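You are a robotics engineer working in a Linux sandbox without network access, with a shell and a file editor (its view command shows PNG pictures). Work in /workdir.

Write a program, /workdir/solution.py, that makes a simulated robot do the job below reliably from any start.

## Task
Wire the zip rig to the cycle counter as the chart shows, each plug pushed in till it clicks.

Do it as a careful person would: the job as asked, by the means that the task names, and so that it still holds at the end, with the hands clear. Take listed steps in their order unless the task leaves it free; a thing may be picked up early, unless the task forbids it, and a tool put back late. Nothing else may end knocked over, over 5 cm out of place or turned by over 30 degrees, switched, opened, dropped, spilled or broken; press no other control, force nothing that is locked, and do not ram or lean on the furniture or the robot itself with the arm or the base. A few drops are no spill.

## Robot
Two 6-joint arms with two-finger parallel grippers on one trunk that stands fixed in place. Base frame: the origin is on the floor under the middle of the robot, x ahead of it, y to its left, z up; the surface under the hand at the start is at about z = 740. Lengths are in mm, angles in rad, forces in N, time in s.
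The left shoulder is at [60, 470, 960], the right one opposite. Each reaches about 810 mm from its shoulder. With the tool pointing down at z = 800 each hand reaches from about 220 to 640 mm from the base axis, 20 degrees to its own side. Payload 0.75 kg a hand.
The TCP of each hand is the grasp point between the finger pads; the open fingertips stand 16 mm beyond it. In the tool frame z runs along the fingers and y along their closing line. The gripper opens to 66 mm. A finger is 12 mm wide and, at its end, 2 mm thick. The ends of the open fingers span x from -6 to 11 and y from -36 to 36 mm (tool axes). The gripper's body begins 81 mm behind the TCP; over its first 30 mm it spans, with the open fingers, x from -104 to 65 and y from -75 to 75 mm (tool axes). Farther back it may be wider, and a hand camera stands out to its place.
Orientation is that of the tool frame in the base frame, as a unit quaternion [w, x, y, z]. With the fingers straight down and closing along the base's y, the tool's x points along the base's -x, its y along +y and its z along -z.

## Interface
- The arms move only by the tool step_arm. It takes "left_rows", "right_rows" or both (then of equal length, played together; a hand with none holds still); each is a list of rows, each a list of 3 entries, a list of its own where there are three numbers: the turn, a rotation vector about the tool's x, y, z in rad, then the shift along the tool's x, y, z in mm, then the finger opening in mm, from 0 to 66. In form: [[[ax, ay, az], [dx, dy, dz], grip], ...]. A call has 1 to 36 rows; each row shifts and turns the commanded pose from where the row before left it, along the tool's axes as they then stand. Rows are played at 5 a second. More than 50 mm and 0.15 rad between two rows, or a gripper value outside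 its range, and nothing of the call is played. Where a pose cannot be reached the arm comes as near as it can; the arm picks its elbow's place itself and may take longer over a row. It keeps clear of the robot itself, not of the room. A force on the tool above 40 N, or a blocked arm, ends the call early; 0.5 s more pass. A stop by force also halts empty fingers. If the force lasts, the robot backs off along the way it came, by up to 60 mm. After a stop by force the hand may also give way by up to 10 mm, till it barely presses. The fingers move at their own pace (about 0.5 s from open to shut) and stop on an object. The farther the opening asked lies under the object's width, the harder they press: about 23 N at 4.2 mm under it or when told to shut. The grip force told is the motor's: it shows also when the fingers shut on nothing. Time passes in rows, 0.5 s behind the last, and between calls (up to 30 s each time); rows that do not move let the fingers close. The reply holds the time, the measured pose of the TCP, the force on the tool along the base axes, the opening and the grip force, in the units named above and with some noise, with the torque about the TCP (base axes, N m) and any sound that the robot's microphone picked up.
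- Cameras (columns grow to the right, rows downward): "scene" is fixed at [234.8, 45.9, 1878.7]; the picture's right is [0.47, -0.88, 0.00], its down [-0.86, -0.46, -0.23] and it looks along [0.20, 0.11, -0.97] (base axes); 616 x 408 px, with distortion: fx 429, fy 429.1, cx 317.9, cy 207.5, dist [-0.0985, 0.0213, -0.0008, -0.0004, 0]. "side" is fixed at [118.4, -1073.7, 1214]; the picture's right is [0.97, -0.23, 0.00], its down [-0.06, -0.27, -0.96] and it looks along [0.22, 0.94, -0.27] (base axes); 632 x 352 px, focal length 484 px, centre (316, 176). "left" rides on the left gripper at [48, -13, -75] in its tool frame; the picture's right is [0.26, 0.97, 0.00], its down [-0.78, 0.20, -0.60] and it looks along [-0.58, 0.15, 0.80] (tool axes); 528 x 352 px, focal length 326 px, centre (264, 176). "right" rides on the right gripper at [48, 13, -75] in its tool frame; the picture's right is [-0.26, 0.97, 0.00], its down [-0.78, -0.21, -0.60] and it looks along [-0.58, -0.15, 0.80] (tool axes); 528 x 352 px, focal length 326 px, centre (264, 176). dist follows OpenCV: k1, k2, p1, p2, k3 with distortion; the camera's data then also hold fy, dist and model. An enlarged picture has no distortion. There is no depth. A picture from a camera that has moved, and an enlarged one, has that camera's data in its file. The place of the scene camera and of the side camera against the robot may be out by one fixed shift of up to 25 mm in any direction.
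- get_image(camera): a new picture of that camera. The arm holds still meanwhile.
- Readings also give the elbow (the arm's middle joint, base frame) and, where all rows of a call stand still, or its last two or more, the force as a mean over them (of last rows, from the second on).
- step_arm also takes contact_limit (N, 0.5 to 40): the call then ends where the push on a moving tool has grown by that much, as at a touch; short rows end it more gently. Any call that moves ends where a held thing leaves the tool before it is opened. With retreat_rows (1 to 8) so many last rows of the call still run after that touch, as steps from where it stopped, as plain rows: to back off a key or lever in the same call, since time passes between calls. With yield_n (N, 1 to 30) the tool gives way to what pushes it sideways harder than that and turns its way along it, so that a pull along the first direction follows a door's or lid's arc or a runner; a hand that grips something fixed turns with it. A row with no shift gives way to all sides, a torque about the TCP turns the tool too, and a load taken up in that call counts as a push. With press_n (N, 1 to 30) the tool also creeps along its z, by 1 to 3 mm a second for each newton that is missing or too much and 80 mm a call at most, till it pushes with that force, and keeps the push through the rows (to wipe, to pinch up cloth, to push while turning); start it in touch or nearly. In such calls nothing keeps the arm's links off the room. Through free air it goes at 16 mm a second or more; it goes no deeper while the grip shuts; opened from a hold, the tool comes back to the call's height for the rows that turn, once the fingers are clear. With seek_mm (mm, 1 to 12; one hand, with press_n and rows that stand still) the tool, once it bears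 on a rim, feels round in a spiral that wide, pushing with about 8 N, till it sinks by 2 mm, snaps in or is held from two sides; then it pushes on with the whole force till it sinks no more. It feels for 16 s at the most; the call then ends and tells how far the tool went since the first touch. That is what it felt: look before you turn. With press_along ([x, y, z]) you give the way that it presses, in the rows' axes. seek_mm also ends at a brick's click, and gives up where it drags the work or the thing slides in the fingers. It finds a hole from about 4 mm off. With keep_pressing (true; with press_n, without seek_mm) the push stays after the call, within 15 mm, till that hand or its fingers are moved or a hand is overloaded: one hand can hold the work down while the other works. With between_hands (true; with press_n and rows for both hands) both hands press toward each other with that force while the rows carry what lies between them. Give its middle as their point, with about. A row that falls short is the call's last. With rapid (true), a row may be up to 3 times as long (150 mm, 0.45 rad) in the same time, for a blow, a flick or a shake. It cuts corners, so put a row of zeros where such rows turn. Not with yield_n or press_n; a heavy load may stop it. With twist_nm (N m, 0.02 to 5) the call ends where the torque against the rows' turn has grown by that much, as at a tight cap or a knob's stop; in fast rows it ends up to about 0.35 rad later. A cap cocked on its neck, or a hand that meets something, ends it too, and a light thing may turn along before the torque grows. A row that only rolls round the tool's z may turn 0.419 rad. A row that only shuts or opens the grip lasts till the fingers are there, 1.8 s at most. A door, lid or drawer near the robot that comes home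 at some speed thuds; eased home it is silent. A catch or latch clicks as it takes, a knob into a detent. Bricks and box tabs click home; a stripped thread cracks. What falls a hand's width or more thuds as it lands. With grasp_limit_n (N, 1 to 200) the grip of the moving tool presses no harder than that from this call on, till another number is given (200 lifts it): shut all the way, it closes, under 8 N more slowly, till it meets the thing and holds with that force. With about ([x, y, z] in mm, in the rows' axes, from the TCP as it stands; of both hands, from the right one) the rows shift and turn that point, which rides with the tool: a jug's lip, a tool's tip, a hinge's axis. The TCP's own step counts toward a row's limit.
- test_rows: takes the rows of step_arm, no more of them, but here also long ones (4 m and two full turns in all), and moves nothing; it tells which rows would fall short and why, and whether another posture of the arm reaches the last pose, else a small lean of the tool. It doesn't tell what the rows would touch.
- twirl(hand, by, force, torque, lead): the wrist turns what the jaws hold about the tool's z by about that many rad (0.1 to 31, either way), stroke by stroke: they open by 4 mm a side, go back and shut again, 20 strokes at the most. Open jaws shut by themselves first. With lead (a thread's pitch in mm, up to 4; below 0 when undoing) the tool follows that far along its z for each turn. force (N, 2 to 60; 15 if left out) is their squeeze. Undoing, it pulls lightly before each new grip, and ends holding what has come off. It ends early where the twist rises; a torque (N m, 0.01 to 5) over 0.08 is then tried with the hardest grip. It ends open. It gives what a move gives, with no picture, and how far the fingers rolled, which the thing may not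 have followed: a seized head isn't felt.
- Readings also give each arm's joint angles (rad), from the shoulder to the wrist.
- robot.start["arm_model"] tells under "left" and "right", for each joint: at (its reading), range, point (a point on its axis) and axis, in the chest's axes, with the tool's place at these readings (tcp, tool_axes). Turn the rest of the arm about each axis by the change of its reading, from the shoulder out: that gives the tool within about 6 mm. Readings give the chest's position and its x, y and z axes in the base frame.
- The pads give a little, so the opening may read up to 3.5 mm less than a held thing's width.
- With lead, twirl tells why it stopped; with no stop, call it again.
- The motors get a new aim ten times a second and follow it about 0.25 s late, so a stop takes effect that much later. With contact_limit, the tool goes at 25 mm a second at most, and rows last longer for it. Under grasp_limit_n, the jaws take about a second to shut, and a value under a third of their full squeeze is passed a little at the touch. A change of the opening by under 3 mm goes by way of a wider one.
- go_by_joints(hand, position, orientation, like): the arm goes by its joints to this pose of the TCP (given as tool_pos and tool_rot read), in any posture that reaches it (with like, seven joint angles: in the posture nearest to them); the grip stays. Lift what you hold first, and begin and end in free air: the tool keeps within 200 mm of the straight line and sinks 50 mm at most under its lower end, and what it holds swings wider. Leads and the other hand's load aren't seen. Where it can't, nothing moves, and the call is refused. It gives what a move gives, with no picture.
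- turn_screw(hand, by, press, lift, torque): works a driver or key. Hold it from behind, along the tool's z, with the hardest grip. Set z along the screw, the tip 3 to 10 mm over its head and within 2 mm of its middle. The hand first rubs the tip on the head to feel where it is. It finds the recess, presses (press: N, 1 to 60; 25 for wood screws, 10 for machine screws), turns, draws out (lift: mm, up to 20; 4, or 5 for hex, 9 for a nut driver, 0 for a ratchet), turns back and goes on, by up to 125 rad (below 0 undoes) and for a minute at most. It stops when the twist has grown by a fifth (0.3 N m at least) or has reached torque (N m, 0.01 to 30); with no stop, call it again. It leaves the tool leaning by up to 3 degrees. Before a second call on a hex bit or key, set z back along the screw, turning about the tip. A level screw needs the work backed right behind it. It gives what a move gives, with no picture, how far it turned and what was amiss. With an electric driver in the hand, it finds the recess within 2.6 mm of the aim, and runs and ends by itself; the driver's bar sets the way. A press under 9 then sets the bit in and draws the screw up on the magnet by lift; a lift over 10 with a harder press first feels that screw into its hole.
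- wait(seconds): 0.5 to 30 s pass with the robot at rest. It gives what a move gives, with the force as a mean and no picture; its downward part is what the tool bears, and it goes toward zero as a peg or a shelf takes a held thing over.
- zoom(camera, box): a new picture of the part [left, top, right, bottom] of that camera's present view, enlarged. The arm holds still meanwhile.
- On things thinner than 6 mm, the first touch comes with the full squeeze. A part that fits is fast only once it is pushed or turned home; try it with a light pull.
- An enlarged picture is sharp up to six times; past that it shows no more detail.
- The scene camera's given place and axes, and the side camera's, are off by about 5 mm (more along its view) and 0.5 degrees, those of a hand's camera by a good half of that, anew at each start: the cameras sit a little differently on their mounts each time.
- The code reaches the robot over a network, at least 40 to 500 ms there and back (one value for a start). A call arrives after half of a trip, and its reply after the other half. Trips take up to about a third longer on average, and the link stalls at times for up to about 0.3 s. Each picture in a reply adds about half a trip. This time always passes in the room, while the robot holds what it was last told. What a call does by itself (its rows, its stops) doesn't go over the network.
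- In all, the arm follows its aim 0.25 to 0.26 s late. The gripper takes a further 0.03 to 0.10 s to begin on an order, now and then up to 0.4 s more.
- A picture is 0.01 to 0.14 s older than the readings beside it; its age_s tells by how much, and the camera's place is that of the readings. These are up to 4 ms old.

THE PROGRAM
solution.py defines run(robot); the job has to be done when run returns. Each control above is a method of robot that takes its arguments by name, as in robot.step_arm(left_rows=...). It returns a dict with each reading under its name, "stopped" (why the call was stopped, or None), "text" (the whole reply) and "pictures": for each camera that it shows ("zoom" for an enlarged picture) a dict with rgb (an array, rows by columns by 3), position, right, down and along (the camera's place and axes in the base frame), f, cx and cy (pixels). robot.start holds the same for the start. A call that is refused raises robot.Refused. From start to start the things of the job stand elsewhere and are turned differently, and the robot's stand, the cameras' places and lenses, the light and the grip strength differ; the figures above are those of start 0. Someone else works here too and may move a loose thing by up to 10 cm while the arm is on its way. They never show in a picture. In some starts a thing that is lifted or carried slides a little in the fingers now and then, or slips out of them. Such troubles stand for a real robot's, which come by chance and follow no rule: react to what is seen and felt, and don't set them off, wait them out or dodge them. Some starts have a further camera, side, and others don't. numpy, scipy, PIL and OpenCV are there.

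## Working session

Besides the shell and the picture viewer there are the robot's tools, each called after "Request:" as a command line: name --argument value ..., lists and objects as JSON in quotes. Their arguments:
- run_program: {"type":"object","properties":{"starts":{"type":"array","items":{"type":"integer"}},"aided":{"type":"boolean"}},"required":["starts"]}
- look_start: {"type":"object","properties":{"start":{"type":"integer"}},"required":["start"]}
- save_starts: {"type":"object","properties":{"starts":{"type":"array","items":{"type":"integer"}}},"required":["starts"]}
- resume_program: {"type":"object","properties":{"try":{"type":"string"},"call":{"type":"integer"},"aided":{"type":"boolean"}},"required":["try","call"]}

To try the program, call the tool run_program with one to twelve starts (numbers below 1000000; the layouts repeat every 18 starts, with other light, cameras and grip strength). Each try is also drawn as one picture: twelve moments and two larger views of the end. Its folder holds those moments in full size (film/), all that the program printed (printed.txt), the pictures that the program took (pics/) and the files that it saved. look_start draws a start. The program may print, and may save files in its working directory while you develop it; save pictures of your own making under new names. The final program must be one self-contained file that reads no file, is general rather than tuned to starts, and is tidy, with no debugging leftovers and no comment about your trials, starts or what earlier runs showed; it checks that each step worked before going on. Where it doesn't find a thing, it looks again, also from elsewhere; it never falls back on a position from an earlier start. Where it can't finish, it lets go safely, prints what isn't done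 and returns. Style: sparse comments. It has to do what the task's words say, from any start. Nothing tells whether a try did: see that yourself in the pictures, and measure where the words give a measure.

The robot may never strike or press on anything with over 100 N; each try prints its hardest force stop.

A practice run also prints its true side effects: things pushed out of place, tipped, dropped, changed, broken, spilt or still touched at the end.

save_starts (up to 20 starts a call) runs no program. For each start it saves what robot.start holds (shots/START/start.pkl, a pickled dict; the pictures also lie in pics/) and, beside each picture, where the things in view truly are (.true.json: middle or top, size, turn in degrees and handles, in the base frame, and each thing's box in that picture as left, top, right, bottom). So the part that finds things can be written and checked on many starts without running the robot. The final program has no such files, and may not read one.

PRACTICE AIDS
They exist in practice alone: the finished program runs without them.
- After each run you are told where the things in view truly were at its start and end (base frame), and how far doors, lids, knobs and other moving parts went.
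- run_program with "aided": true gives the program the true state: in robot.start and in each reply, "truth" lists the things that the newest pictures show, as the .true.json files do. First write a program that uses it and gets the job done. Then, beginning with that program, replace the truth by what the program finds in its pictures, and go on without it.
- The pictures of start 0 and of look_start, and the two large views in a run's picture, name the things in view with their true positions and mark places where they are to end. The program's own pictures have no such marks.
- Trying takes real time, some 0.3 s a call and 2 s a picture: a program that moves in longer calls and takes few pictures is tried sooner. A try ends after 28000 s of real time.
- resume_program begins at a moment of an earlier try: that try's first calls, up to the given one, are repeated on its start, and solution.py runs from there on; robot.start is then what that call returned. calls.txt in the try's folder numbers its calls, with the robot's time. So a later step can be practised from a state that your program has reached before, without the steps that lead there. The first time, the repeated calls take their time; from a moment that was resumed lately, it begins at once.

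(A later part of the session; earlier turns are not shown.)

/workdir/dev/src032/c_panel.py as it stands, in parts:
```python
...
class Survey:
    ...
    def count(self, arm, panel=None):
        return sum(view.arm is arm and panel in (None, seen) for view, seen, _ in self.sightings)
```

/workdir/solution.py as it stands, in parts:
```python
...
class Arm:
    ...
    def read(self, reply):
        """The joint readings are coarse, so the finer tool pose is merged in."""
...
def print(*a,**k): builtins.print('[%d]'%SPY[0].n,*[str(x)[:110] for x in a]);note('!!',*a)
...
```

Request:
run_program --starts '[152,146,156,157,158,159,160,161,162,163,165,166]' --aided true

```text
start 152: the program ran to its end; ended at 714 s after 539 calls; force stops 0; side effects: none; picture: runs/038_start152/film.png
truly, at the start (base frame, mm): red lead middle [408.0, 0.0, 743.0]; red plug middle [345.0, 322.0, 747.0], turned 7.0 degrees; red plug middle [473.0, -321.0, 747.0], turned -179.0 degrees; yellow lead middle [264.0, -17.0, 743.0]; yellow plug middle [227.0, 314.0, 747.0], turned 7.0 degrees; yellow plug middle [303.0, -348.0, 747.0], turned -173.0 degrees; green lead middle [502.0, 34.0, 743.0]; green plug middle [488.0, 366.0, 747.0], turned 2.0 degrees; green plug middle [515.0, -299.0, 747.0], turned -178.0 degrees; white lead middle [290.0, 146.0, 743.0]; white plug middle [279.0, 479.0, 747.0], turned 2.0 degrees; white plug middle [301.0, -187.0, 747.0], turned -178.0 degrees; orange lead middle [403.0, 114.0, 744.0]; orange plug middle [380.0, 445.0, 747.0], turned 5.0 degrees; orange plug middle [442.0, -215.0, 747.0], turned -167.0 degrees
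truly, at the end (base frame, mm): red lead middle [371.0, 117.0, 756.0]; red plug middle [517.0, 325.0, 780.0], turned -90.0 degrees; red plug middle [517.0, -75.0, 780.0], turned -90.0 degrees; yellow lead middle [349.0, 148.0, 757.0]; yellow plug middle [517.0, 280.0, 780.0], turned -90.0 degrees; yellow plug middle [517.0, 15.0, 780.0], turned -91.0 degrees; green lead middle [371.0, 40.0, 753.0]; green plug middle [517.0, 235.0, 780.0], turned -90.0 degrees; green plug middle [517.0, -165.0, 780.0], turned -90.0 degrees; white lead middle [345.0, 81.0, 756.0]; white plug middle [517.0, 190.0, 780.0], turned -90.0 degrees; white plug middle [517.0, -30.0, 780.0], turned -90.0 degrees; orange lead middle [353.0, 26.0, 756.0]; orange plug middle [517.0, 145.0, 780.0], turned -90.0 degrees; orange plug middle [517.0, -120.0, 780.0], turned -90.0 degrees
[539] All ten plugs are home.
[539] seated [True, True, True, True, True, True, True, True, True, True] cpu 26.012878723

start 146: the program ran to its end; ended at 686 s after 528 calls; force stops 0; side effects: none; picture: runs/038_start146/film.png
truly, at the start (base frame, mm): red lead middle [333.0, 153.0, 743.0]; red plug middle [323.0, 483.0, 747.0], turned 2.0 degrees; red plug middle [339.0, -174.0, 747.0], turned 166.0 degrees; yellow lead middle [236.0, 162.0, 743.0]; yellow plug middle [229.0, 495.0, 747.0], turned 1.0 degrees; yellow plug middle [244.0, -171.0, 747.0], turned -179.0 degrees; green lead middle [473.0, 76.0, 743.0]; green plug middle [469.0, 409.0, 747.0], turned 0.0 degrees; green plug middle [475.0, -257.0, 747.0], turned -180.0 degrees; white lead middle [282.0, 65.0, 743.0]; white plug middle [308.0, 397.0, 747.0], turned -4.0 degrees; white plug middle [256.0, -267.0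, 747.0], turned 175.0 degrees; orange lead middle [352.0, 135.0, 744.0]; orange plug middle [424.0, 455.0, 747.0], turned -6.0 degrees; orange plug middle [298.0, -183.0, 747.0], turned -173.0 degrees
truly, at the end (base frame, mm): red lead middle [370.0, 217.0, 755.0]; red plug middle [517.0, 425.0, 780.0], turned -90.0 degrees; red plug middle [517.0, 25.0, 780.0], turned -90.0 degrees; yellow lead middle [351.0, 228.0, 759.0]; yellow plug middle [517.0, 380.0, 780.0], turned -90.0 degrees; yellow plug middle [517.0, 115.0, 780.0], turned -90.0 degrees; green lead middle [373.0, 146.0, 754.0]; green plug middle [517.0, 335.0, 780.0], turned -90.0 degrees; green plug middle [517.0, -65.0, 780.0], turned -90.0 degrees; white lead middle [348.0, 188.0, 757.0]; white plug middle [517.0, 290.0, 780.0], turned -90.0 degrees; white plug middle [517.0, 70.0, 780.0], turned -90.0 degrees; orange lead middle [351.0, 113.0, 756.0]; orange plug middle [517.0, 245.0, 780.0], turned -90.0 degrees; orange plug middle [517.0, -20.0, 780.0], turned -90.0 degrees
[528] All ten plugs are home.
[528] seated [True, True, True, True, True, True, True, True, True, True] cpu 24.734119536

start 156: the program ran to its end; ended at 740 s after 548 calls; force stops 0; side effects: none; picture: runs/038_start156/film.png
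truly, at the start (base frame, mm): red lead middle [395.0, -57.0, 744.0]; red plug middle [337.0, 262.0, 747.0], turned -3.0 degrees; red plug middle [461.0, -375.0, 747.0], turned -178.0 degrees; yellow lead middle [286.0, 171.0, 743.0]; yellow plug middle [318.0, 503.0, 747.0], turned -5.0 degrees; yellow plug middle [255.0, -160.0, 747.0], turned 175.0 degrees; green lead middle [441.0, 1.0, 746.0]; green plug middle [303.0, 296.0, 751.0], turned 36.0 degrees; green plug middle [510.0, -323.0, 747.0], turned -169.0 degrees; white lead middle [401.0, 137.0, 743.0]; white plug middle [397.0, 470.0, 747.0], turned 3.0 degrees; white plug middle [376.0, -194.0, 747.0], turned 171.0 degrees; orange lead middle [434.0, 53.0, 743.0]; orange plug middle [447.0, 385.0, 747.0], turned -3.0 degrees; orange plug middle [410.0, -279.0, 747.0], turned 169.0 degrees
truly, at the end (base frame, mm): red lead middle [370.0, 121.0, 758.0]; red plug middle [517.0, 325.0, 780.0], turned -90.0 degrees; red plug middle [517.0, -75.0, 780.0], turned -90.0 degrees; yellow lead middle [350.0, 155.0, 758.0]; yellow plug middle [517.0, 280.0, 780.0], turned -90.0 degrees; yellow plug middle [517.0, 15.0, 780.0], turned -90.0 degrees; green lead middle [370.0, 36.0, 756.0]; green plug middle [517.0, 235.0, 780.0], turned -90.0 degrees; green plug middle [517.0, -165.0, 780.0], turned -90.0 degrees; white lead middle [353.0, 75.0, 756.0]; white plug middle [517.0, 190.0, 780.0], turned -90.0 degrees; white plug middle [517.0, -30.0, 780.0], turned -90.0 degrees; orange lead middle [357.0, 2.0, 754.0]; orange plug middle [517.0, 145.0, 780.0], turned -90.0 degrees; orange plug middle [517.0, -120.0, 780.0], turned -90.0 degrees
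[548] All ten plugs are home.
[548] seated [True, True, True, True, True, True, True, True, True, True] cpu 27.527443195

start 157: the program ran to its end; ended at 666 s after 512 calls; force stops 0; side effects: none; picture: runs/038_start157/film.png
truly, at the start (base frame, mm): red lead middle [314.0, -93.0, 743.0]; red plug middle [331.0, 239.0, 747.0], turned -3.0 degrees; red plug middle [297.0, -426.0, 747.0], turned 177.0 degrees; yellow lead middle [210.0, -99.0, 743.0]; yellow plug middle [206.0, 234.0, 747.0], turned 2.0 degrees; yellow plug middle [213.0, -432.0, 747.0], turned -180.0 degrees; green lead middle [361.0, 44.0, 743.0]; green plug middle [362.0, 377.0, 747.0], turned 0.0 degrees; green plug middle [359.0, -289.0, 747.0], turned 180.0 degrees; white lead middle [226.0, -3.0, 743.0]; white plug middle [210.0, 329.0, 747.0], turned 10.0 degrees; white plug middle [236.0, -336.0, 747.0], turned -178.0 degrees; orange lead middle [457.0, 87.0, 743.0]; orange plug middle [469.0, 420.0, 747.0], turned -2.0 degrees; orange plug middle [446.0, -246.0, 747.0], turned 178.0 degrees
truly, at the end (base frame, mm): red lead middle [372.0, 57.0, 756.0]; red plug middle [517.0, 275.0, 780.0], turned -90.0 degrees; red plug middle [517.0, -125.0, 780.0], turned -90.0 degrees; yellow lead middle [354.0, 64.0, 760.0]; yellow plug middle [516.0, 230.0, 780.0], turned -90.0 degrees; yellow plug middle [517.0, -35.0, 780.0], turned -90.0 degrees; green lead middle [375.0, 1.0, 755.0]; green plug middle [517.0, 185.0, 780.0], turned -89.0 degrees; green plug middle [516.0, -215.0, 780.0], turned -90.0 degrees; white lead middle [348.0, 50.0, 756.0]; white plug middle [517.0, 140.0, 780.0], turned -90.0 degrees; white plug middle [517.0, -80.0,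 780.0], turned -90.0 degrees; orange lead middle [362.0, 4.0, 756.0]; orange plug middle [517.0, 95.0, 780.0], turned -90.0 degrees; orange plug middle [517.0, -170.0, 780.0], turned -90.0 degrees
[512] All ten plugs are home.
[512] seated [True, True, True, True, True, True, True, True, True, True] cpu 23.824083049

start 158: the program ran to its end; ended at 704 s after 544 calls; force stops 0; side effects: none; picture: runs/038_start158/film.png
truly, at the start (base frame, mm): red lead middle [280.0, 23.0, 745.0]; red plug middle [299.0, 345.0, 747.0], turned -17.0 degrees; red plug middle [301.0, -303.0, 747.0], turned 175.0 degrees; yellow lead middle [247.0, 98.0, 743.0]; yellow plug middle [256.0, 431.0, 747.0], turned -2.0 degrees; yellow plug middle [239.0, -235.0, 747.0], turned 178.0 degrees; green lead middle [436.0, 232.0, 743.0]; green plug middle [420.0, 563.0, 747.0], turned 5.0 degrees; green plug middle [464.0, -99.0, 747.0], turned -176.0 degrees; white lead middle [314.0, 141.0, 743.0]; white plug middle [321.0, 472.0, 747.0], turned -1.0 degrees; white plug middle [258.0, -183.0, 747.0], turned 164.0 degrees; orange lead middle [442.0, 58.0, 744.0]; orange plug middle [458.0, 390.0, 747.0], turned -2.0 degrees; orange plug middle [431.0, -275.0, 747.0], turned 178.0 degrees
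truly, at the end (base frame, mm): red lead middle [370.0, 173.0, 757.0]; red plug middle [517.0, 375.0, 780.0], turned -90.0 degrees; red plug middle [517.0, -25.0, 780.0], turned -90.0 degrees; yellow lead middle [351.0, 194.0, 758.0]; yellow plug middle [517.0, 330.0, 780.0], turned -90.0 degrees; yellow plug middle [517.0, 65.0, 780.0], turned -90.0 degrees; green lead middle [370.0, 86.0, 754.0]; green plug middle [517.0, 285.0, 780.0], turned -90.0 degrees; green plug middle [517.0, -115.0, 780.0], turned -90.0 degrees; white lead middle [347.0, 143.0, 756.0]; white plug middle [517.0, 240.0, 780.0], turned -90.0 degrees; white plug middle [517.0, 20.0, 780.0], turned -90.0 degrees; orange lead middle [353.0, 72.0, 755.0]; orange plug middle [517.0, 195.0, 780.0], turned -90.0 degrees; orange plug middle [517.0, -70.0, 780.0], turned -90.0 degrees
[544] All ten plugs are home.
[544] seated [True, True, True, True, True, True, True, True, True, True] cpu 25.856031719

start 159: the program ran to its end; ended at 807 s after 531 calls; force stops 0; side effects: none; picture: runs/038_start159/film.png
truly, at the start (base frame, mm): red lead middle [353.0, -43.0, 744.0]; red plug middle [334.0, 286.0, 747.0], turned -1.0 degrees; red plug middle [380.0, -371.0, 747.0], turned 174.0 degrees; yellow lead middle [244.0, -52.0, 743.0]; yellow plug middle [213.0, 279.0, 747.0], turned 6.0 degrees; yellow plug middle [277.0, -383.0, 747.0], turned -174.0 degrees; green lead middle [493.0, 191.0, 743.0]; green plug middle [494.0, 524.0, 747.0], turned 0.0 degrees; green plug middle [490.0, -142.0, 747.0], turned 180.0 degrees; white lead middle [284.0, 51.0, 744.0]; white plug middle [301.0, 378.0, 747.0], turned 6.0 degrees; white plug middle [208.0, -270.0,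 747.0], turned 172.0 degrees; orange lead middle [388.0, 30.0, 743.0]; orange plug middle [442.0, 358.0, 747.0], turned -9.0 degrees; orange plug middle [341.0, -298.0, 747.0], turned 178.0 degrees
truly, at the end (base frame, mm): red lead middle [370.0, 120.0, 759.0]; red plug middle [517.0, 325.0, 780.0], turned -90.0 degrees; red plug middle [517.0, -75.0, 780.0], turned -90.0 degrees; yellow lead middle [350.0, 135.0, 759.0]; yellow plug middle [517.0, 280.0, 780.0], turned -90.0 degrees; yellow plug middle [517.0, 15.0, 780.0], turned -90.0 degrees; green lead middle [371.0, 39.0, 754.0]; green plug middle [517.0, 235.0, 780.0], turned -90.0 degrees; green plug middle [517.0, -165.0, 780.0], turned -90.0 degrees; white lead middle [349.0, 98.0, 755.0]; white plug middle [517.0, 190.0, 780.0], turned -90.0 degrees; white plug middle [517.0, -30.0, 780.0], turned -90.0 degrees; orange lead middle [352.0, 25.0, 755.0]; orange plug middle [517.0, 145.0, 780.0], turned -90.0 degrees; orange plug middle [517.0, -120.0, 780.0], turned -90.0 degrees
[531] All ten plugs are home.
[531] seated [True, True, True, True, True, True, True, True, True, True] cpu 26.412708758

start 160: the program ran to its end; ended at 723 s after 517 calls; force stops 0; side effects: none; picture: runs/038_start160/film.png
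truly, at the start (base frame, mm): red lead middle [263.0, -21.0, 743.0]; red plug middle [310.0, 309.0, 747.0], turned -8.0 degrees; red plug middle [216.0, -351.0, 747.0], turned 172.0 degrees; yellow lead middle [239.0, 119.0, 743.0]; yellow plug middle [258.0, 451.0, 747.0], turned -3.0 degrees; yellow plug middle [200.0, -211.0, 747.0], turned 168.0 degrees; green lead middle [485.0, 47.0, 743.0]; green plug middle [475.0, 379.0, 747.0], turned 2.0 degrees; green plug middle [495.0, -286.0, 747.0], turned -178.0 degrees; white lead middle [322.0, 129.0, 743.0]; white plug middle [368.0, 459.0, 747.0], turned -8.0 degrees; white plug middle [276.0, -201.0, 747.0], turned 172.0 degrees; orange lead middle [425.0, 6.0, 743.0]; orange plug middle [432.0, 339.0, 747.0], turned -1.0 degrees; orange plug middle [418.0, -327.0, 747.0], turned 179.0 degrees
truly, at the end (base frame, mm): red lead middle [369.0, 119.0, 760.0]; red plug middle [517.0, 325.0, 780.0], turned -90.0 degrees; red plug middle [517.0, -75.0, 780.0], turned -90.0 degrees; yellow lead middle [352.0, 153.0, 755.0]; yellow plug middle [517.0, 280.0, 780.0], turned -90.0 degrees; yellow plug middle [517.0, 15.0, 780.0], turned -90.0 degrees; green lead middle [370.0, 38.0, 755.0]; green plug middle [517.0, 235.0, 780.0], turned -90.0 degrees; green plug middle [517.0, -165.0, 780.0], turned -91.0 degrees; white lead middle [346.0, 85.0, 757.0]; white plug middle [517.0, 190.0, 780.0], turned -90.0 degrees; white plug middle [517.0, -30.0, 780.0], turned -90.0 degrees; orange lead middle [351.0, 14.0, 755.0]; orange plug middle [517.0, 145.0, 780.0], turned -90.0 degrees; orange plug middle [517.0, -120.0, 780.0], turned -90.0 degrees
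[517] All ten plugs are home.
[517] seated [True, True, True, True, True, True, True, True, True, True] cpu 24.932453072

start 161: the program ran to its end; ended at 874 s after 585 calls; force stops 0; side effects: none; picture: runs/038_start161/film.png
truly, at the start (base frame, mm): red lead middle [329.0, 188.0, 743.0]; red plug middle [334.0, 521.0, 747.0], turned -1.0 degrees; red plug middle [325.0, -144.0, 747.0], turned -178.0 degrees; yellow lead middle [219.0, 162.0, 743.0]; yellow plug middle [233.0, 494.0, 747.0], turned -2.0 degrees; yellow plug middle [206.0, -171.0, 747.0], turned 178.0 degrees; green lead middle [369.0, 56.0, 743.0]; green plug middle [404.0, 379.0, 747.0], turned 4.0 degrees; green plug middle [337.0, -268.0, 747.0], turned -177.0 degrees; white lead middle [380.0, 267.0, 744.0]; white plug middle [387.0, 600.0, 747.0], turned -2.0 degrees; white plug middle [381.0, -66.0, 747.0], turned 179.0 degrees; orange lead middle [486.0, 139.0, 743.0]; orange plug middle [496.0, 472.0, 747.0], turned -2.0 degrees; orange plug middle [477.0, -194.0, 747.0], turned 178.0 degrees
truly, at the end (base frame, mm): red lead middle [370.0, 225.0, 758.0]; red plug middle [517.0, 425.0, 780.0], turned -90.0 degrees; red plug middle [517.0, 25.0, 780.0], turned -90.0 degrees; yellow lead middle [348.0, 249.0, 758.0]; yellow plug middle [517.0, 380.0, 780.0], turned -90.0 degrees; yellow plug middle [517.0, 115.0, 780.0], turned -89.0 degrees; green lead middle [371.0, 128.0, 756.0]; green plug middle [517.0, 335.0, 780.0], turned -90.0 degrees; green plug middle [517.0, -65.0, 780.0], turned -90.0 degrees; white lead middle [352.0, 207.0, 755.0]; white plug middle [517.0, 290.0, 780.0], turned -90.0 degrees; white plug middle [517.0, 70.0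, 780.0], turned -90.0 degrees; orange lead middle [366.0, 90.0, 755.0]; orange plug middle [517.0, 245.0, 780.0], turned -90.0 degrees; orange plug middle [517.0, -20.0, 780.0], turned -90.0 degrees
[413] yellow plug: the fingers didn't get down beside it
[514] red plug: stopped in row 2 (left hand): the arm was blocked; the commanded pose is now the measured one
[585] All ten plugs are home.
[585] seated [True, True, True, True, True, True, True, True, True, True] cpu 27.076782024

start 162: the program ran to its end; ended at 893 s after 521 calls; force stops 0; side effects: none; picture: runs/038_start162/film.png
truly, at the start (base frame, mm): red lead middle [449.0, 62.0, 744.0]; red plug middle [402.0, 390.0, 747.0], turned 9.0 degrees; red plug middle [505.0, -265.0, 747.0], turned -171.0 degrees; yellow lead middle [343.0, 285.0, 743.0]; yellow plug middle [388.0, 614.0, 747.0], turned -8.0 degrees; yellow plug middle [298.0, -45.0, 747.0], turned 173.0 degrees; green lead middle [455.0, 216.0, 743.0]; green plug middle [451.0, 545.0, 747.0], turned 3.0 degrees; green plug middle [432.0, -114.0, 747.0], turned -174.0 degrees; white lead middle [303.0, 101.0, 743.0]; white plug middle [258.0, 430.0, 747.0], turned 8.0 degrees; white plug middle [349.0, -229.0, 747.0], turned -172.0 degrees; orange lead middle [508.0, 246.0, 743.0]; orange plug middle [529.0, 578.0, 747.0], turned -4.0 degrees; orange plug middle [522.0, -85.0, 747.0], turned -171.0 degrees
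truly, at the end (base frame, mm): red lead middle [424.0, 205.0, 757.0]; red plug middle [567.0, 425.0, 780.0], turned -90.0 degrees; red plug middle [566.0, 25.0, 780.0], turned -90.0 degrees; yellow lead middle [400.0, 258.0, 757.0]; yellow plug middle [567.0, 380.0, 780.0], turned -90.0 degrees; yellow plug middle [567.0, 115.0, 780.0], turned -90.0 degrees; green lead middle [431.0, 159.0, 754.0]; green plug middle [567.0, 335.0, 780.0], turned -90.0 degrees; green plug middle [567.0, -65.0, 780.0], turned -90.0 degrees; white lead middle [395.0, 176.0, 758.0]; white plug middle [567.0, 290.0, 780.0], turned -90.0 degrees; white plug middle [567.0, 70.0, 780.0], turned -90.0 degrees; orange lead middle [415.0, 118.0, 756.0]; orange plug middle [567.0, 245.0, 780.0], turned -90.0 degrees; orange plug middle [567.0, -20.0, 780.0], turned -90.0 degrees
[521] All ten plugs are home.
[521] seated [True, True, True, True, True, True, True, True, True, True] cpu 23.586764445

start 163: the program ran to its end; ended at 720 s after 513 calls; force stops 0; side effects: none; picture: runs/038_start163/film.png
truly, at the start (base frame, mm): red lead middle [341.0, 56.0, 743.0]; red plug middle [354.0, 389.0, 747.0], turned -8.0 degrees; red plug middle [325.0, -276.0, 747.0], turned 177.0 degrees; yellow lead middle [212.0, -29.0, 743.0]; yellow plug middle [198.0, 303.0, 747.0], turned 3.0 degrees; yellow plug middle [227.0, -362.0, 747.0], turned -177.0 degrees; green lead middle [446.0, 42.0, 743.0]; green plug middle [492.0, 372.0, 747.0], turned -8.0 degrees; green plug middle [400.0, -288.0, 747.0], turned 172.0 degrees; white lead middle [318.0, 119.0, 744.0]; white plug middle [393.0, 438.0, 747.0], turned -6.0 degrees; white plug middle [268.0, -207.0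, 747.0], turned 169.0 degrees; orange lead middle [379.0, -49.0, 743.0]; orange plug middle [409.0, 283.0, 747.0], turned -5.0 degrees; orange plug middle [350.0, -380.0, 747.0], turned 175.0 degrees
truly, at the end (base frame, mm): red lead middle [372.0, 61.0, 756.0]; red plug middle [517.0, 275.0, 780.0], turned -90.0 degrees; red plug middle [516.0, -125.0, 780.0], turned -90.0 degrees; yellow lead middle [349.0, 87.0, 759.0]; yellow plug middle [517.0, 230.0, 780.0], turned -89.0 degrees; yellow plug middle [517.0, -35.0, 780.0], turned -90.0 degrees; green lead middle [376.0, 3.0, 755.0]; green plug middle [517.0, 185.0, 780.0], turned -90.0 degrees; green plug middle [517.0, -215.0, 780.0], turned -90.0 degrees; white lead middle [349.0, 51.0, 756.0]; white plug middle [517.0, 140.0, 780.0], turned -90.0 degrees; white plug middle [517.0, -80.0, 780.0], turned -90.0 degrees; orange lead middle [353.0, -13.0, 756.0]; orange plug middle [517.0, 95.0, 780.0], turned -90.0 degrees; orange plug middle [516.0, -170.0, 780.0], turned -90.0 degrees
[513] All ten plugs are home.
[513] seated [True, True, True, True, True, True, True, True, True, True] cpu 24.336922456

start 165: the program ran to its end; ended at 798 s after 531 calls; force stops 0; side effects: none; picture: runs/038_start165/film.png
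truly, at the start (base frame, mm): red lead middle [341.0, 213.0, 743.0]; red plug middle [345.0, 546.0, 747.0], turned -1.0 degrees; red plug middle [336.0, -120.0, 747.0], turned 179.0 degrees; yellow lead middle [244.0, 58.0, 743.0]; yellow plug middle [277.0, 390.0, 747.0], turned -7.0 degrees; yellow plug middle [215.0, -274.0, 747.0], turned 173.0 degrees; green lead middle [361.0, 100.0, 743.0]; green plug middle [388.0, 432.0, 747.0], turned -5.0 degrees; green plug middle [333.0, -232.0, 747.0], turned 175.0 degrees; white lead middle [239.0, 189.0, 743.0]; white plug middle [266.0, 521.0, 747.0], turned -5.0 degrees; white plug middle [211.0, -143.0, 747.0], turned 176.0 degrees; orange lead middle [499.0, 77.0, 743.0]; orange plug middle [458.0, 408.0, 747.0], turned 7.0 degrees; orange plug middle [542.0, -253.0, 747.0], turned -173.0 degrees
truly, at the end (base frame, mm): red lead middle [372.0, 216.0, 756.0]; red plug middle [517.0, 425.0, 780.0], turned -90.0 degrees; red plug middle [517.0, 25.0, 780.0], turned -90.0 degrees; yellow lead middle [354.0, 214.0, 758.0]; yellow plug middle [517.0, 380.0, 780.0], turned -90.0 degrees; yellow plug middle [516.0, 115.0, 780.0], turned -90.0 degrees; green lead middle [376.0, 141.0, 754.0]; green plug middle [517.0, 335.0, 780.0], turned -90.0 degrees; green plug middle [517.0, -65.0, 780.0], turned -90.0 degrees; white lead middle [345.0, 179.0, 758.0]; white plug middle [517.0, 290.0, 780.0], turned -90.0 degrees; white plug middle [517.0, 70.0, 780.0], turned -90.0 degrees; orange lead middle [361.0, 155.0, 755.0]; orange plug middle [517.0, 245.0, 780.0], turned -90.0 degrees; orange plug middle [517.0, -20.0, 780.0], turned -90.0 degrees
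[531] All ten plugs are home.
[531] seated [True, True, True, True, True, True, True, True, True, True] cpu 26.191828168

start 166: the program ran to its end; ended at 805 s after 608 calls; force stops 0; side effects: none; picture: runs/038_start166/film.png
truly, at the start (base frame, mm): red lead middle [333.0, 97.0, 743.0]; red plug middle [335.0, 430.0, 747.0], turned 0.0 degrees; red plug middle [331.0, -236.0, 747.0], turned 180.0 degrees; yellow lead middle [258.0, -94.0, 743.0]; yellow plug middle [226.0, 237.0, 747.0], turned 6.0 degrees; yellow plug middle [291.0, -425.0, 747.0], turned -174.0 degrees; green lead middle [356.0, -94.0, 743.0]; green plug middle [366.0, 238.0, 747.0], turned -2.0 degrees; green plug middle [346.0, -427.0, 747.0], turned 178.0 degrees; white lead middle [276.0, 12.0, 743.0]; white plug middle [257.0, 344.0, 747.0], turned 3.0 degrees; white plug middle [295.0, -320.0, 747.0], turned -177.0 degrees; orange lead middle [457.0, -58.0, 743.0]; orange plug middle [416.0, 272.0, 747.0], turned 7.0 degrees; orange plug middle [499.0, -388.0, 747.0], turned -173.0 degrees
truly, at the end (base frame, mm): red lead middle [369.0, 74.0, 756.0]; red plug middle [517.0, 275.0, 780.0], turned -90.0 degrees; red plug middle [517.0, -125.0, 780.0], turned -90.0 degrees; yellow lead middle [349.0, 99.0, 757.0]; yellow plug middle [516.0, 230.0, 780.0], turned -90.0 degrees; yellow plug middle [517.0, -35.0, 780.0], turned -90.0 degrees; green lead middle [371.0, -15.0, 754.0]; green plug middle [516.0, 185.0, 780.0], turned -90.0 degrees; green plug middle [517.0, -215.0, 780.0], turned -91.0 degrees; white lead middle [346.0, 15.0, 758.0]; white plug middle [517.0, 140.0, 780.0], turned -90.0 degrees; white plug middle [517.0, -80.0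, 780.0], turned -90.0 degrees; orange lead middle [356.0, -13.0, 755.0]; orange plug middle [517.0, 95.0, 780.0], turned -90.0 degrees; orange plug middle [517.0, -170.0, 780.0], turned -90.0 degrees
[139] orange plug: it doesn't click in
[487] white plug: the fingers didn't get down beside it
[546] white plug: it isn't seen in the fingers
[608] All ten plugs are home.
[608] seated [True, True, True, True, True, True, True, True, True, True] cpu 28.196665739
```

```bash
cd /workdir; cp -r src dev/src038; cat > mkfinal.py <<'EOF'
import glob,re,ast
text='\n\n\n'.join(open(f).read().strip('\n') for f in sorted(glob.glob('/workdir/src/[a-k]_*.py')))
text='\n'.join(l for l in text.split('\n') if not l.endswith('# DBG'))+'\n'
text=re.sub(r'\n{4,}','\n\n\n',text)
open('/workdir/solution.py','w').write(text)
tree=ast.parse(text)
loads={n.id for n in ast.walk(tree) if isinstance(n,ast.Name) and isinstance(n.ctx,ast.Load)}|{n.attr for n in ast.walk(tree) if isinstance(n,ast.Attribute) and isinstance(n.ctx,ast.Load)}
defs={n.name for n in ast.walk(tree) if isinstance(n,(ast.FunctionDef,ast.ClassDef))}|{n.id for n in ast.walk(tree) if isinstance(n,ast.Name) and isinstance(n.ctx,ast.Store)}|{n.attr for n in ast.walk(tree) if isinstance(n,ast.Attribute) and isinstance(n.ctx,ast.Store)}|{(a.asname or a.name) for n in ast.walk(tree) if isinstance(n,(ast.Import,ast.ImportFrom)) for a in n.names}
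args={n.arg for n in ast.walk(tree) if isinstance(n,ast.arg)}
import builtins
print('unused',sorted(defs-loads))
print('undefined',sorted({n.id for n in ast.walk(tree) if isinstance(n,ast.Name) and isinstance(n.ctx,ast.Load)}-defs-args-set(dir(builtins))-{h.name for h in ast.walk(tree) if isinstance(h,ast.ExceptHandler)}))
for f in ast.walk(tree):
    if isinstance(f,ast.FunctionDef):
        L={n.id for n in ast.walk(f) if isinstance(n,ast.Name) and isinstance(n.ctx,ast.Load)}
        S={n.id for n in ast.walk(f) if isinstance(n,ast.Name) and isinstance(n.ctx,ast.Store)}|{a.arg for a in f.args.args}
        if S-L-{'_','self'}: print(' local unused',f.name,S-L-{'_','self'})
print(text.count('\n'),'lines; long:',[(i+1,len(l)) for i,l in enumerate(text.split('\n')) if len(l)>120])
EOF
python3 mkfinal.py; cat src/c_panel.py src/e_chart.py
```

```text
unused ['_', '__init__']
undefined []
1503 lines; long: [(559, 122), (626, 134), (864, 126), (1023, 123), (1032, 125), (1061, 126), (1075, 129), (1137, 131), (1205, 124), (1215, 130), (1231, 126), (1235, 131), (1244, 122), (1270, 128), (1309, 128), (1385, 127), (1495, 123)]
def find_rings(view):
    """Pale rings with a dark hole, as rows of column, row and diameter."""
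    grey = cv2.GaussianBlur(cv2.resize(view.rgb[..., 0], None, fx=2, fy=2, interpolation=cv2.INTER_CUBIC), (0, 0), 1)
    hits = []
    for level in (28, 35, 45, 58, 72, 90, 110, 130, 155):
        contours, tree = cv2.findContours(np.uint8(grey > level), cv2.RETR_CCOMP, cv2.CHAIN_APPROX_NONE)
        for hole, links in zip(contours, tree[0] if contours else ()):
            rim = contours[links[3]]
            if links[3] < 0 or len(hole) < 8 or not 25 < len(rim) < 900:
                continue
            (centre, size, angle), (middle, bore, _) = cv2.fitEllipse(rim), cv2.fitEllipse(hole)
            local = (rim[:, 0] - centre) @ heading(angle)[:2, :2] / size * 2
            if (np.std(np.linalg.norm(local, axis=1)) < 0.04 and 0.25 ** 2 < np.prod(bore) / np.prod(size) < 0.52 ** 2
                    and np.hypot(*np.subtract(centre, middle)) < 0.08 * max(size)):
                hits.append([centre[0] / 2 - 0.25, centre[1] / 2 - 0.25, max(size) / 2])
    hits, rings = np.reshape(hits, (-1, 3)), []
    while len(hits):
        same = np.linalg.norm(hits[:, :2] - hits[0, :2], axis=1) < 3
        rings.append(np.median(hits[same], axis=0))
        hits = hits[~same]
    return np.reshape(rings, (-1, 3))


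def find_socket_rows(view):
    """Each full row of five sockets in the view: its pixels from left to right, and roughly its middle."""
    rings = find_rings(view)
    places = view.position + view.ray(rings[:, :2]) * view.f * 2 * RING_RADIUS / rings[:, 2:]
    for a, b in itertools.permutations(range(len(rings)), 2):
        span = places[a] - places[b]
        if abs(span[1] - 4 * PITCH) > 45 or np.linalg.norm(span) > 6 * PITCH:
            continue
        expected = view.project(np.linspace(places[a], places[b], 5))
        gaps = np.linalg.norm(expected[:, None] - rings[:, :2], axis=2) / rings[:, 2]
        if gaps.min(axis=1).max() < 0.45:
            row = gaps.argmin(axis=1)
            yield rings[row, :2], places[row].mean(axis=0)


@dataclass(eq=False)
class Panel:
    """The front of a box. Its yaw points into the box."""

    x: float
    y: float
    yaw: float = 0.0

    @property
    def middle(self):
        return np.array([self.x, self.y, SOCKET_Z])

    @property
    def axes(self):
        return heading(self.yaw)

    @property
    def sockets(self):
        return self.middle + np.outer(PITCH * np.arange(2, -3, -1), self.axes[:, 1])

    def depth(self, points):
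        """How deep points lie in the box, or in what stands on it; negative outside."""
        x, y, z = np.moveaxis((points - self.middle) @ self.axes, -1, 0)
        return np.max([np.min([x - back, 122 - abs(y), top - z], axis=0) for back, top in ((0, 42), (22, 72))], axis=0)


class Survey:
    """Fits the panels' places and both arms' errors to every sighting of the sockets."""

    SPREAD = np.repeat([0.05, 2.5, 0.005], [6, 3, 3])

    def __init__(self, arms):
        self.arms, self.panels, self.sightings = arms, [], []

    def add(self, view):
        rows = list(find_socket_rows(view))
        for pixels, middle in rows:
            known = [p for p in self.panels if abs(p.y - middle[1]) < 130]
            if not known:
                known = [Panel(*middle[:2])]
                self.panels += known
            self.sightings.append((view, known[0], pixels))
        if rows:
            self.fit()
        return bool(rows)

    def misses(self, values):
        for arm, errors in zip(self.arms, values[:24].reshape(2, 12)):
            arm.errors = errors * self.SPREAD
        for panel, place in zip(self.panels, values[24:].reshape(-1, 3)):
            panel.x, panel.y, panel.yaw = place
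        misses = [values[:24], values[26::3] / 10]
        for view, panel, pixels in self.sightings:
            view.locate(view.arm.errors)
            misses.append((view.project(panel.sockets) - pixels).ravel() / 0.4)
        return np.concatenate(misses)

    def fit(self):
        start = np.r_[np.ravel([arm.errors / self.SPREAD for arm in self.arms]),
                      np.ravel([(p.x, p.y, p.yaw) for p in self.panels])]
        rough = least_squares(self.misses, start, x_scale="jac", max_nfev=8)
        self.misses(least_squares(self.misses, rough.x, x_scale="jac", loss="soft_l1", f_scale=2, max_nfev=8).x)

    def count(self, arm, panel=None):
        return sum(view.arm is arm and panel in (None, seen) for view, seen, _ in self.sightings)




def face_on(view, origin, axes, across, low, high):
    """The picture of a plane as if seen squarely and upright, with two pixels to the millimetre."""
    ys, zs = np.meshgrid(np.arange(across, -across, -0.5), np.arange(high, low, -0.5))
    pixels = view.project(origin + np.dstack([0 * ys, ys, zs]) @ axes.T)
    return sample(np.float32(view.rgb), pixels) * in_picture(view, pixels)[..., None]


def lettering(picture):
    """Pale writing on a dark ground, brought to one size, as a vector for comparing."""
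    grey = picture.min(axis=2)
    dark, pale = np.percentile(grey, [25, 97])
    ink = np.float32(ramp((grey - dark) / (pale - dark + 1), 0.3, 0.8)) + 1e-6
    m = cv2.moments(ink)
    xs, ys = (m[mean] / m["m00"] + np.sqrt(m[spread] / m["m00"]) * np.linspace(-2, 2, n)
              for mean, spread, n in (("m10", "mu20", 80), ("m01", "mu02", 20)))
    word = cv2.GaussianBlur(sample(ink, np.dstack(np.meshgrid(xs, ys))), (0, 0), 1)
    word -= word.mean(axis=1, keepdims=True)
    return word.ravel() / (np.linalg.norm(word) + 1e-6)


def socket_labels(survey):
    """What is written over each socket, as seen in all its sightings."""
    return unit(np.array([np.mean([lettering(face_on(view, mouth, panel.axes, PITCH / 2, 12, 36))
                                   for view, seen, _ in survey.sightings if seen is panel], axis=0)
                          for panel in survey.panels for mouth in panel.sockets]))


TAGS = [(x, 20 + 69 * row, width, 54) for x, width in ((20, 97), (520, 210)) for row in range(5)]


def find_table(sheet):
    """The part of the sheet with the chart's ten dark tags, drawn so that they lie at TAGS; or None."""
    form = np.ones((370, 750), np.float32)
    for x, y, w, h in TAGS:
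        form[y + 6:y + h - 6, 255:400] = 0.5
        form[y:y + h, x:x + w] = 0
    value = sheet.max(axis=2)
    value /= cv2.blur(cv2.dilate(value, np.ones((75, 75))), (75, 75)) + 20
    value = cv2.morphologyEx(value, cv2.MORPH_OPEN, np.ones((3, 35)))  # wipes the lettering
    finds = []
    for scale in 1.03 ** np.arange(-7, 6):
        scores = cv2.matchTemplate(value, cv2.resize(form, None, fx=scale, fy=scale), cv2.TM_CCOEFF_NORMED)
        _, score, _, (x, y) = cv2.minMaxLoc(scores)
        finds.append((score, [[scale, 0, x], [0, scale, y], [0, 0, 1]]))
    try:
        score, warp = cv2.findTransformECC(form, value, np.float32(max(finds)[1]), cv2.MOTION_HOMOGRAPHY,
                                           (cv2.TERM_CRITERIA_COUNT, 30, 0), None, 9)
    except cv2.error:
        return None
    find_table.last = max(finds), score  # DBG
    return cv2.warpPerspective(sheet, warp, form.shape[::-1], flags=cv2.WARP_INVERSE_MAP | cv2.INTER_LINEAR)


def line_colour(table, row):
    """The colour of the line that joins a row's two tags, judged against the paper beside it."""
    (x, y, w, h), end = TAGS[row], TAGS[row + 5][0]
    ink, paper = (np.median(table[y + drop, x + w:end], axis=0) for drop in (h // 2, h + 4))
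    hue, saturation, _ = cv2.cvtColor(np.float32([[ink / (paper + 1)]]), cv2.COLOR_RGB2HSV)[0, 0]
    if saturation < 0.25:
        return "white"
    return min((c for c in HUES if HUES[c]), key=lambda c: abs((hue - HUES[c][0] + 180) % 360 - 180))


def read_chart(view, panels, labels):
    """The colour of the lead for each socket, from matching the chart's tags to the sockets' labels; or None."""
    foot = (panels[0].middle + panels[1].middle) / 2 + 130 * panels[0].axes[:, 0]
    table = find_table(face_on(view, foot, panels[0].axes @ turn(0.14 * Y), 330, 0, 380))
    if table is None:
        return None
    colours = [line_colour(table, row) for row in range(5)]
    match = labels @ np.transpose([lettering(table[y + 5:y + h - 5, x + 7:x + w - 7]) for x, y, w, h in TAGS])
    best = match.argmax(axis=1)
    second, first = np.sort(match, axis=1)[:, -2:].T
    read_chart.last = table, colours, match  # DBG
    sound = len(set(colours)) == 5 and len(set(best)) == 10 and len(set(best[:5] // 5)) == 1
    return [colours[tag % 5] for tag in best] if sound and first.min() > 0.6 and (first - second).min() > 0.1 else None
```

View /workdir/runs/038_start152/film.png

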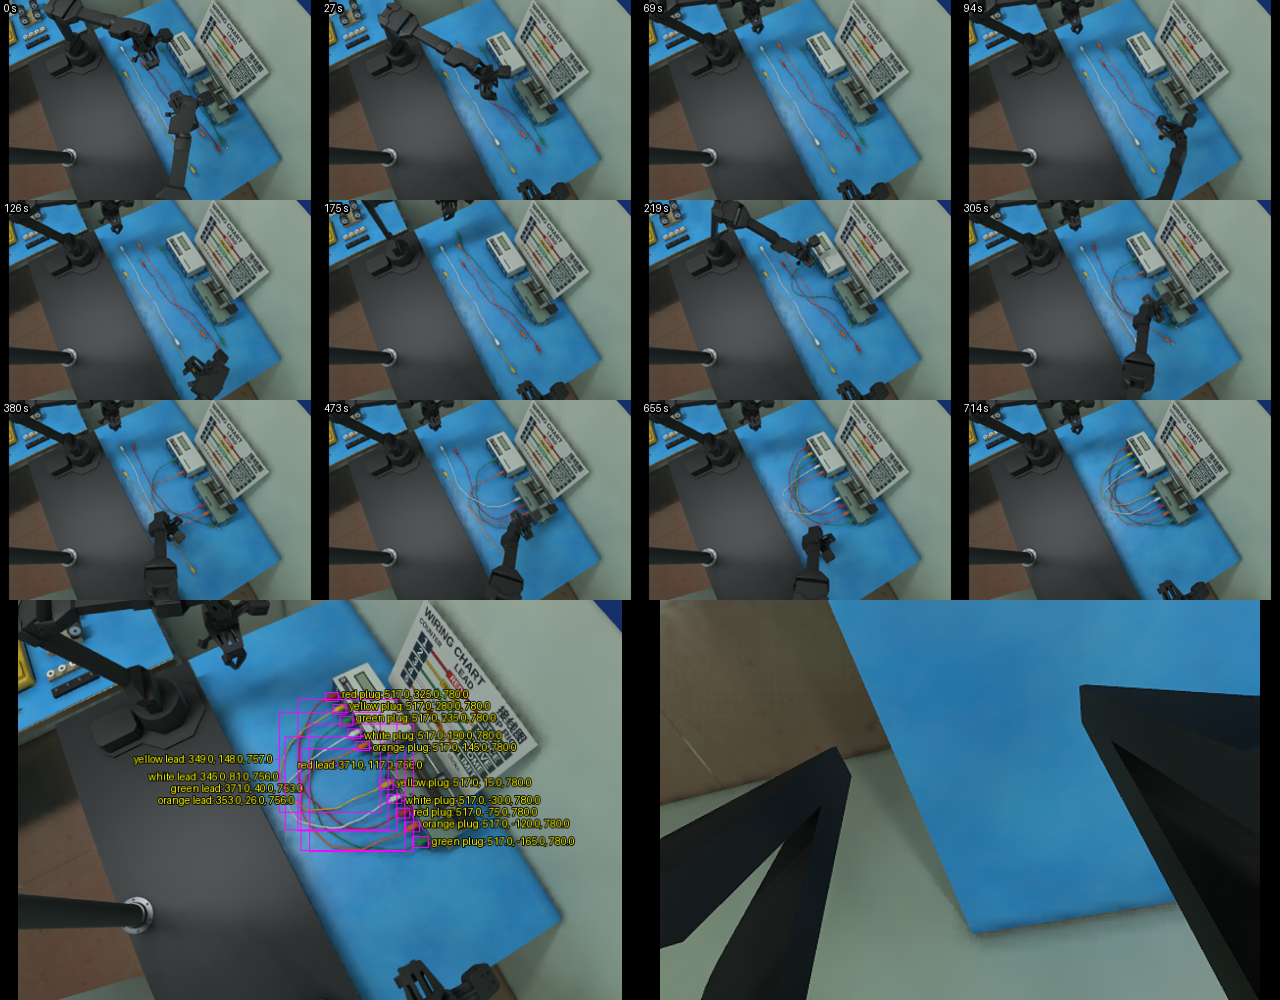

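```bash
cd /workdir; awk 'length>120 {print FILENAME":"FNR": "$0}' src/[a-k]_*.py | grep -v '# DBG$'; grep -n '#' solution.py; grep -n -i 'truth\|open(\|pickle\|note(' solution.py
```

```text
src/d_plug.py:169:     boot, pin = (ramp(np.linalg.norm(end - shade, axis=2) / (np.linalg.norm(shade) + 1), 0.4, 0.2).mean() for end in ends)
src/d_plug.py:237:     dark, pale = np.percentile(sample(red, view.project(mouth + patch(range(-13, 14), range(-13, 14))[..., ::-1] @ axes.T)), [25, 85])
src/g_room.py:159:                 if all(plug.score > p.score - 0.15 for p in self.plugs(colour) if np.linalg.norm(p.centre - plug.centre) < 8):
src/i_plan.py:35:             if (all(arm.at_ease(q, 0.4) and self.room.clearance(*arm.pose(q), arm.opening, hold) > least for q in path[1:])
src/i_plan.py:44:         if not all(arm.at_ease(q, spare) and abs(q[3]) < 1.6 - 0.3 * spare and self.room.clearance(*pose, 20) > 4 * spare - 3
src/i_plan.py:73:             kinds += [(part, tilt, lean, 0) for part in (BY_BOOT, BY_PIN) for tilt in (0, 15) for lean in (0, 12, 18, 24, 30)]
src/i_plan.py:87:                 cost += sum(3 * (old.part is part) + 3 * np.allclose(old.hold.axes, hold.axes) for old in socket.failures if old)
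src/j_job.py:4:     SEARCH = (285, 55, 0, 0.6), (470, 0, 0, 0.6), (380, 30, -25, 0.55), (285, -20, 10, 0.45), (450, 55, 20, 0.45), (540, 0, 0, 0.5)
src/j_job.py:72:         for (x, pitch), y in itertools.product(((570, 27), (570, 40), (510, 33)), (335, 25, 260, 100, 410, -50, 180, -130)):
src/j_job.py:82:         for way in ((250, -25, 35, 0), (250, 15, 25, 12), (280, 0, 35, 0), (290, -15, 25, 0), (300, 30, 40, 0), (320, 20, 30, 0)):
src/j_job.py:99:             view = self.visit(arm, [arm.viewpoint(middle + shift * Y, distance, -inward * arm.side, pitch, aside=(0.24, 0.13))
src/j_job.py:104:                 self.room.sockets = [Socket(panels[i // 5], i % 5, 1 if i < 5 else -1, colour) for i, colour in enumerate(colours)]
src/j_job.py:113:         view = self.visit(arm, [(target - R @ (arm.eye + distance * sight), R) for R in turns for distance in (350, 290)])
src/j_job.py:141:         """Brings a hand over the plug. Returns the grip that it is to take, and where the plug is laid if not in its socket."""
src/j_job.py:184:             return min(8, *(self.room.clearance(p - back * X + rise * Z, R, arm.width, self.held) for rise in range(20, 80, 8)))
src/j_job.py:264:         socket.doubtful = bool(plug and socket.push) and socket.panel.depth(plug.centre + TIP * plug.axes[:, 0]) > Push.ENTERED
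src/j_job.py:380:             print(f"Not done: the {socket.colour} lead isn't in socket {socket.index + 1} from the left on the {box} box.")
70:        self.errors = np.zeros(12)  # joint offsets, the camera's shift, the camera's turn
534:LYING = np.array([8, 8, 1, 0.05, 0.05, 0.3])  # how freely a fit may shift and turn the plug
671:    value = cv2.morphologyEx(value, cv2.MORPH_OPEN, np.ones((3, 35)))  # wipes the lettering
896:    LEASH = 92.0  # a command much farther ahead of the tool counts as a blocked arm
900:        self.offset = offset + [0, 0.6 * arm.side, -0.2]  # a push bends the arm inward
1060:        if plug.score > 0.6:  # the width between the fingers doesn't tell these parts from a cable
1129:            at_edge = other_end < min(245, plug.centre[0])  # moving this end might shove the other off the table
1154:    # Moving about
1196:    # Looking
1267:    # Handling
1438:    # The job
855:    def note(self, view, least):
1246:            self.room.note(view, least)
```

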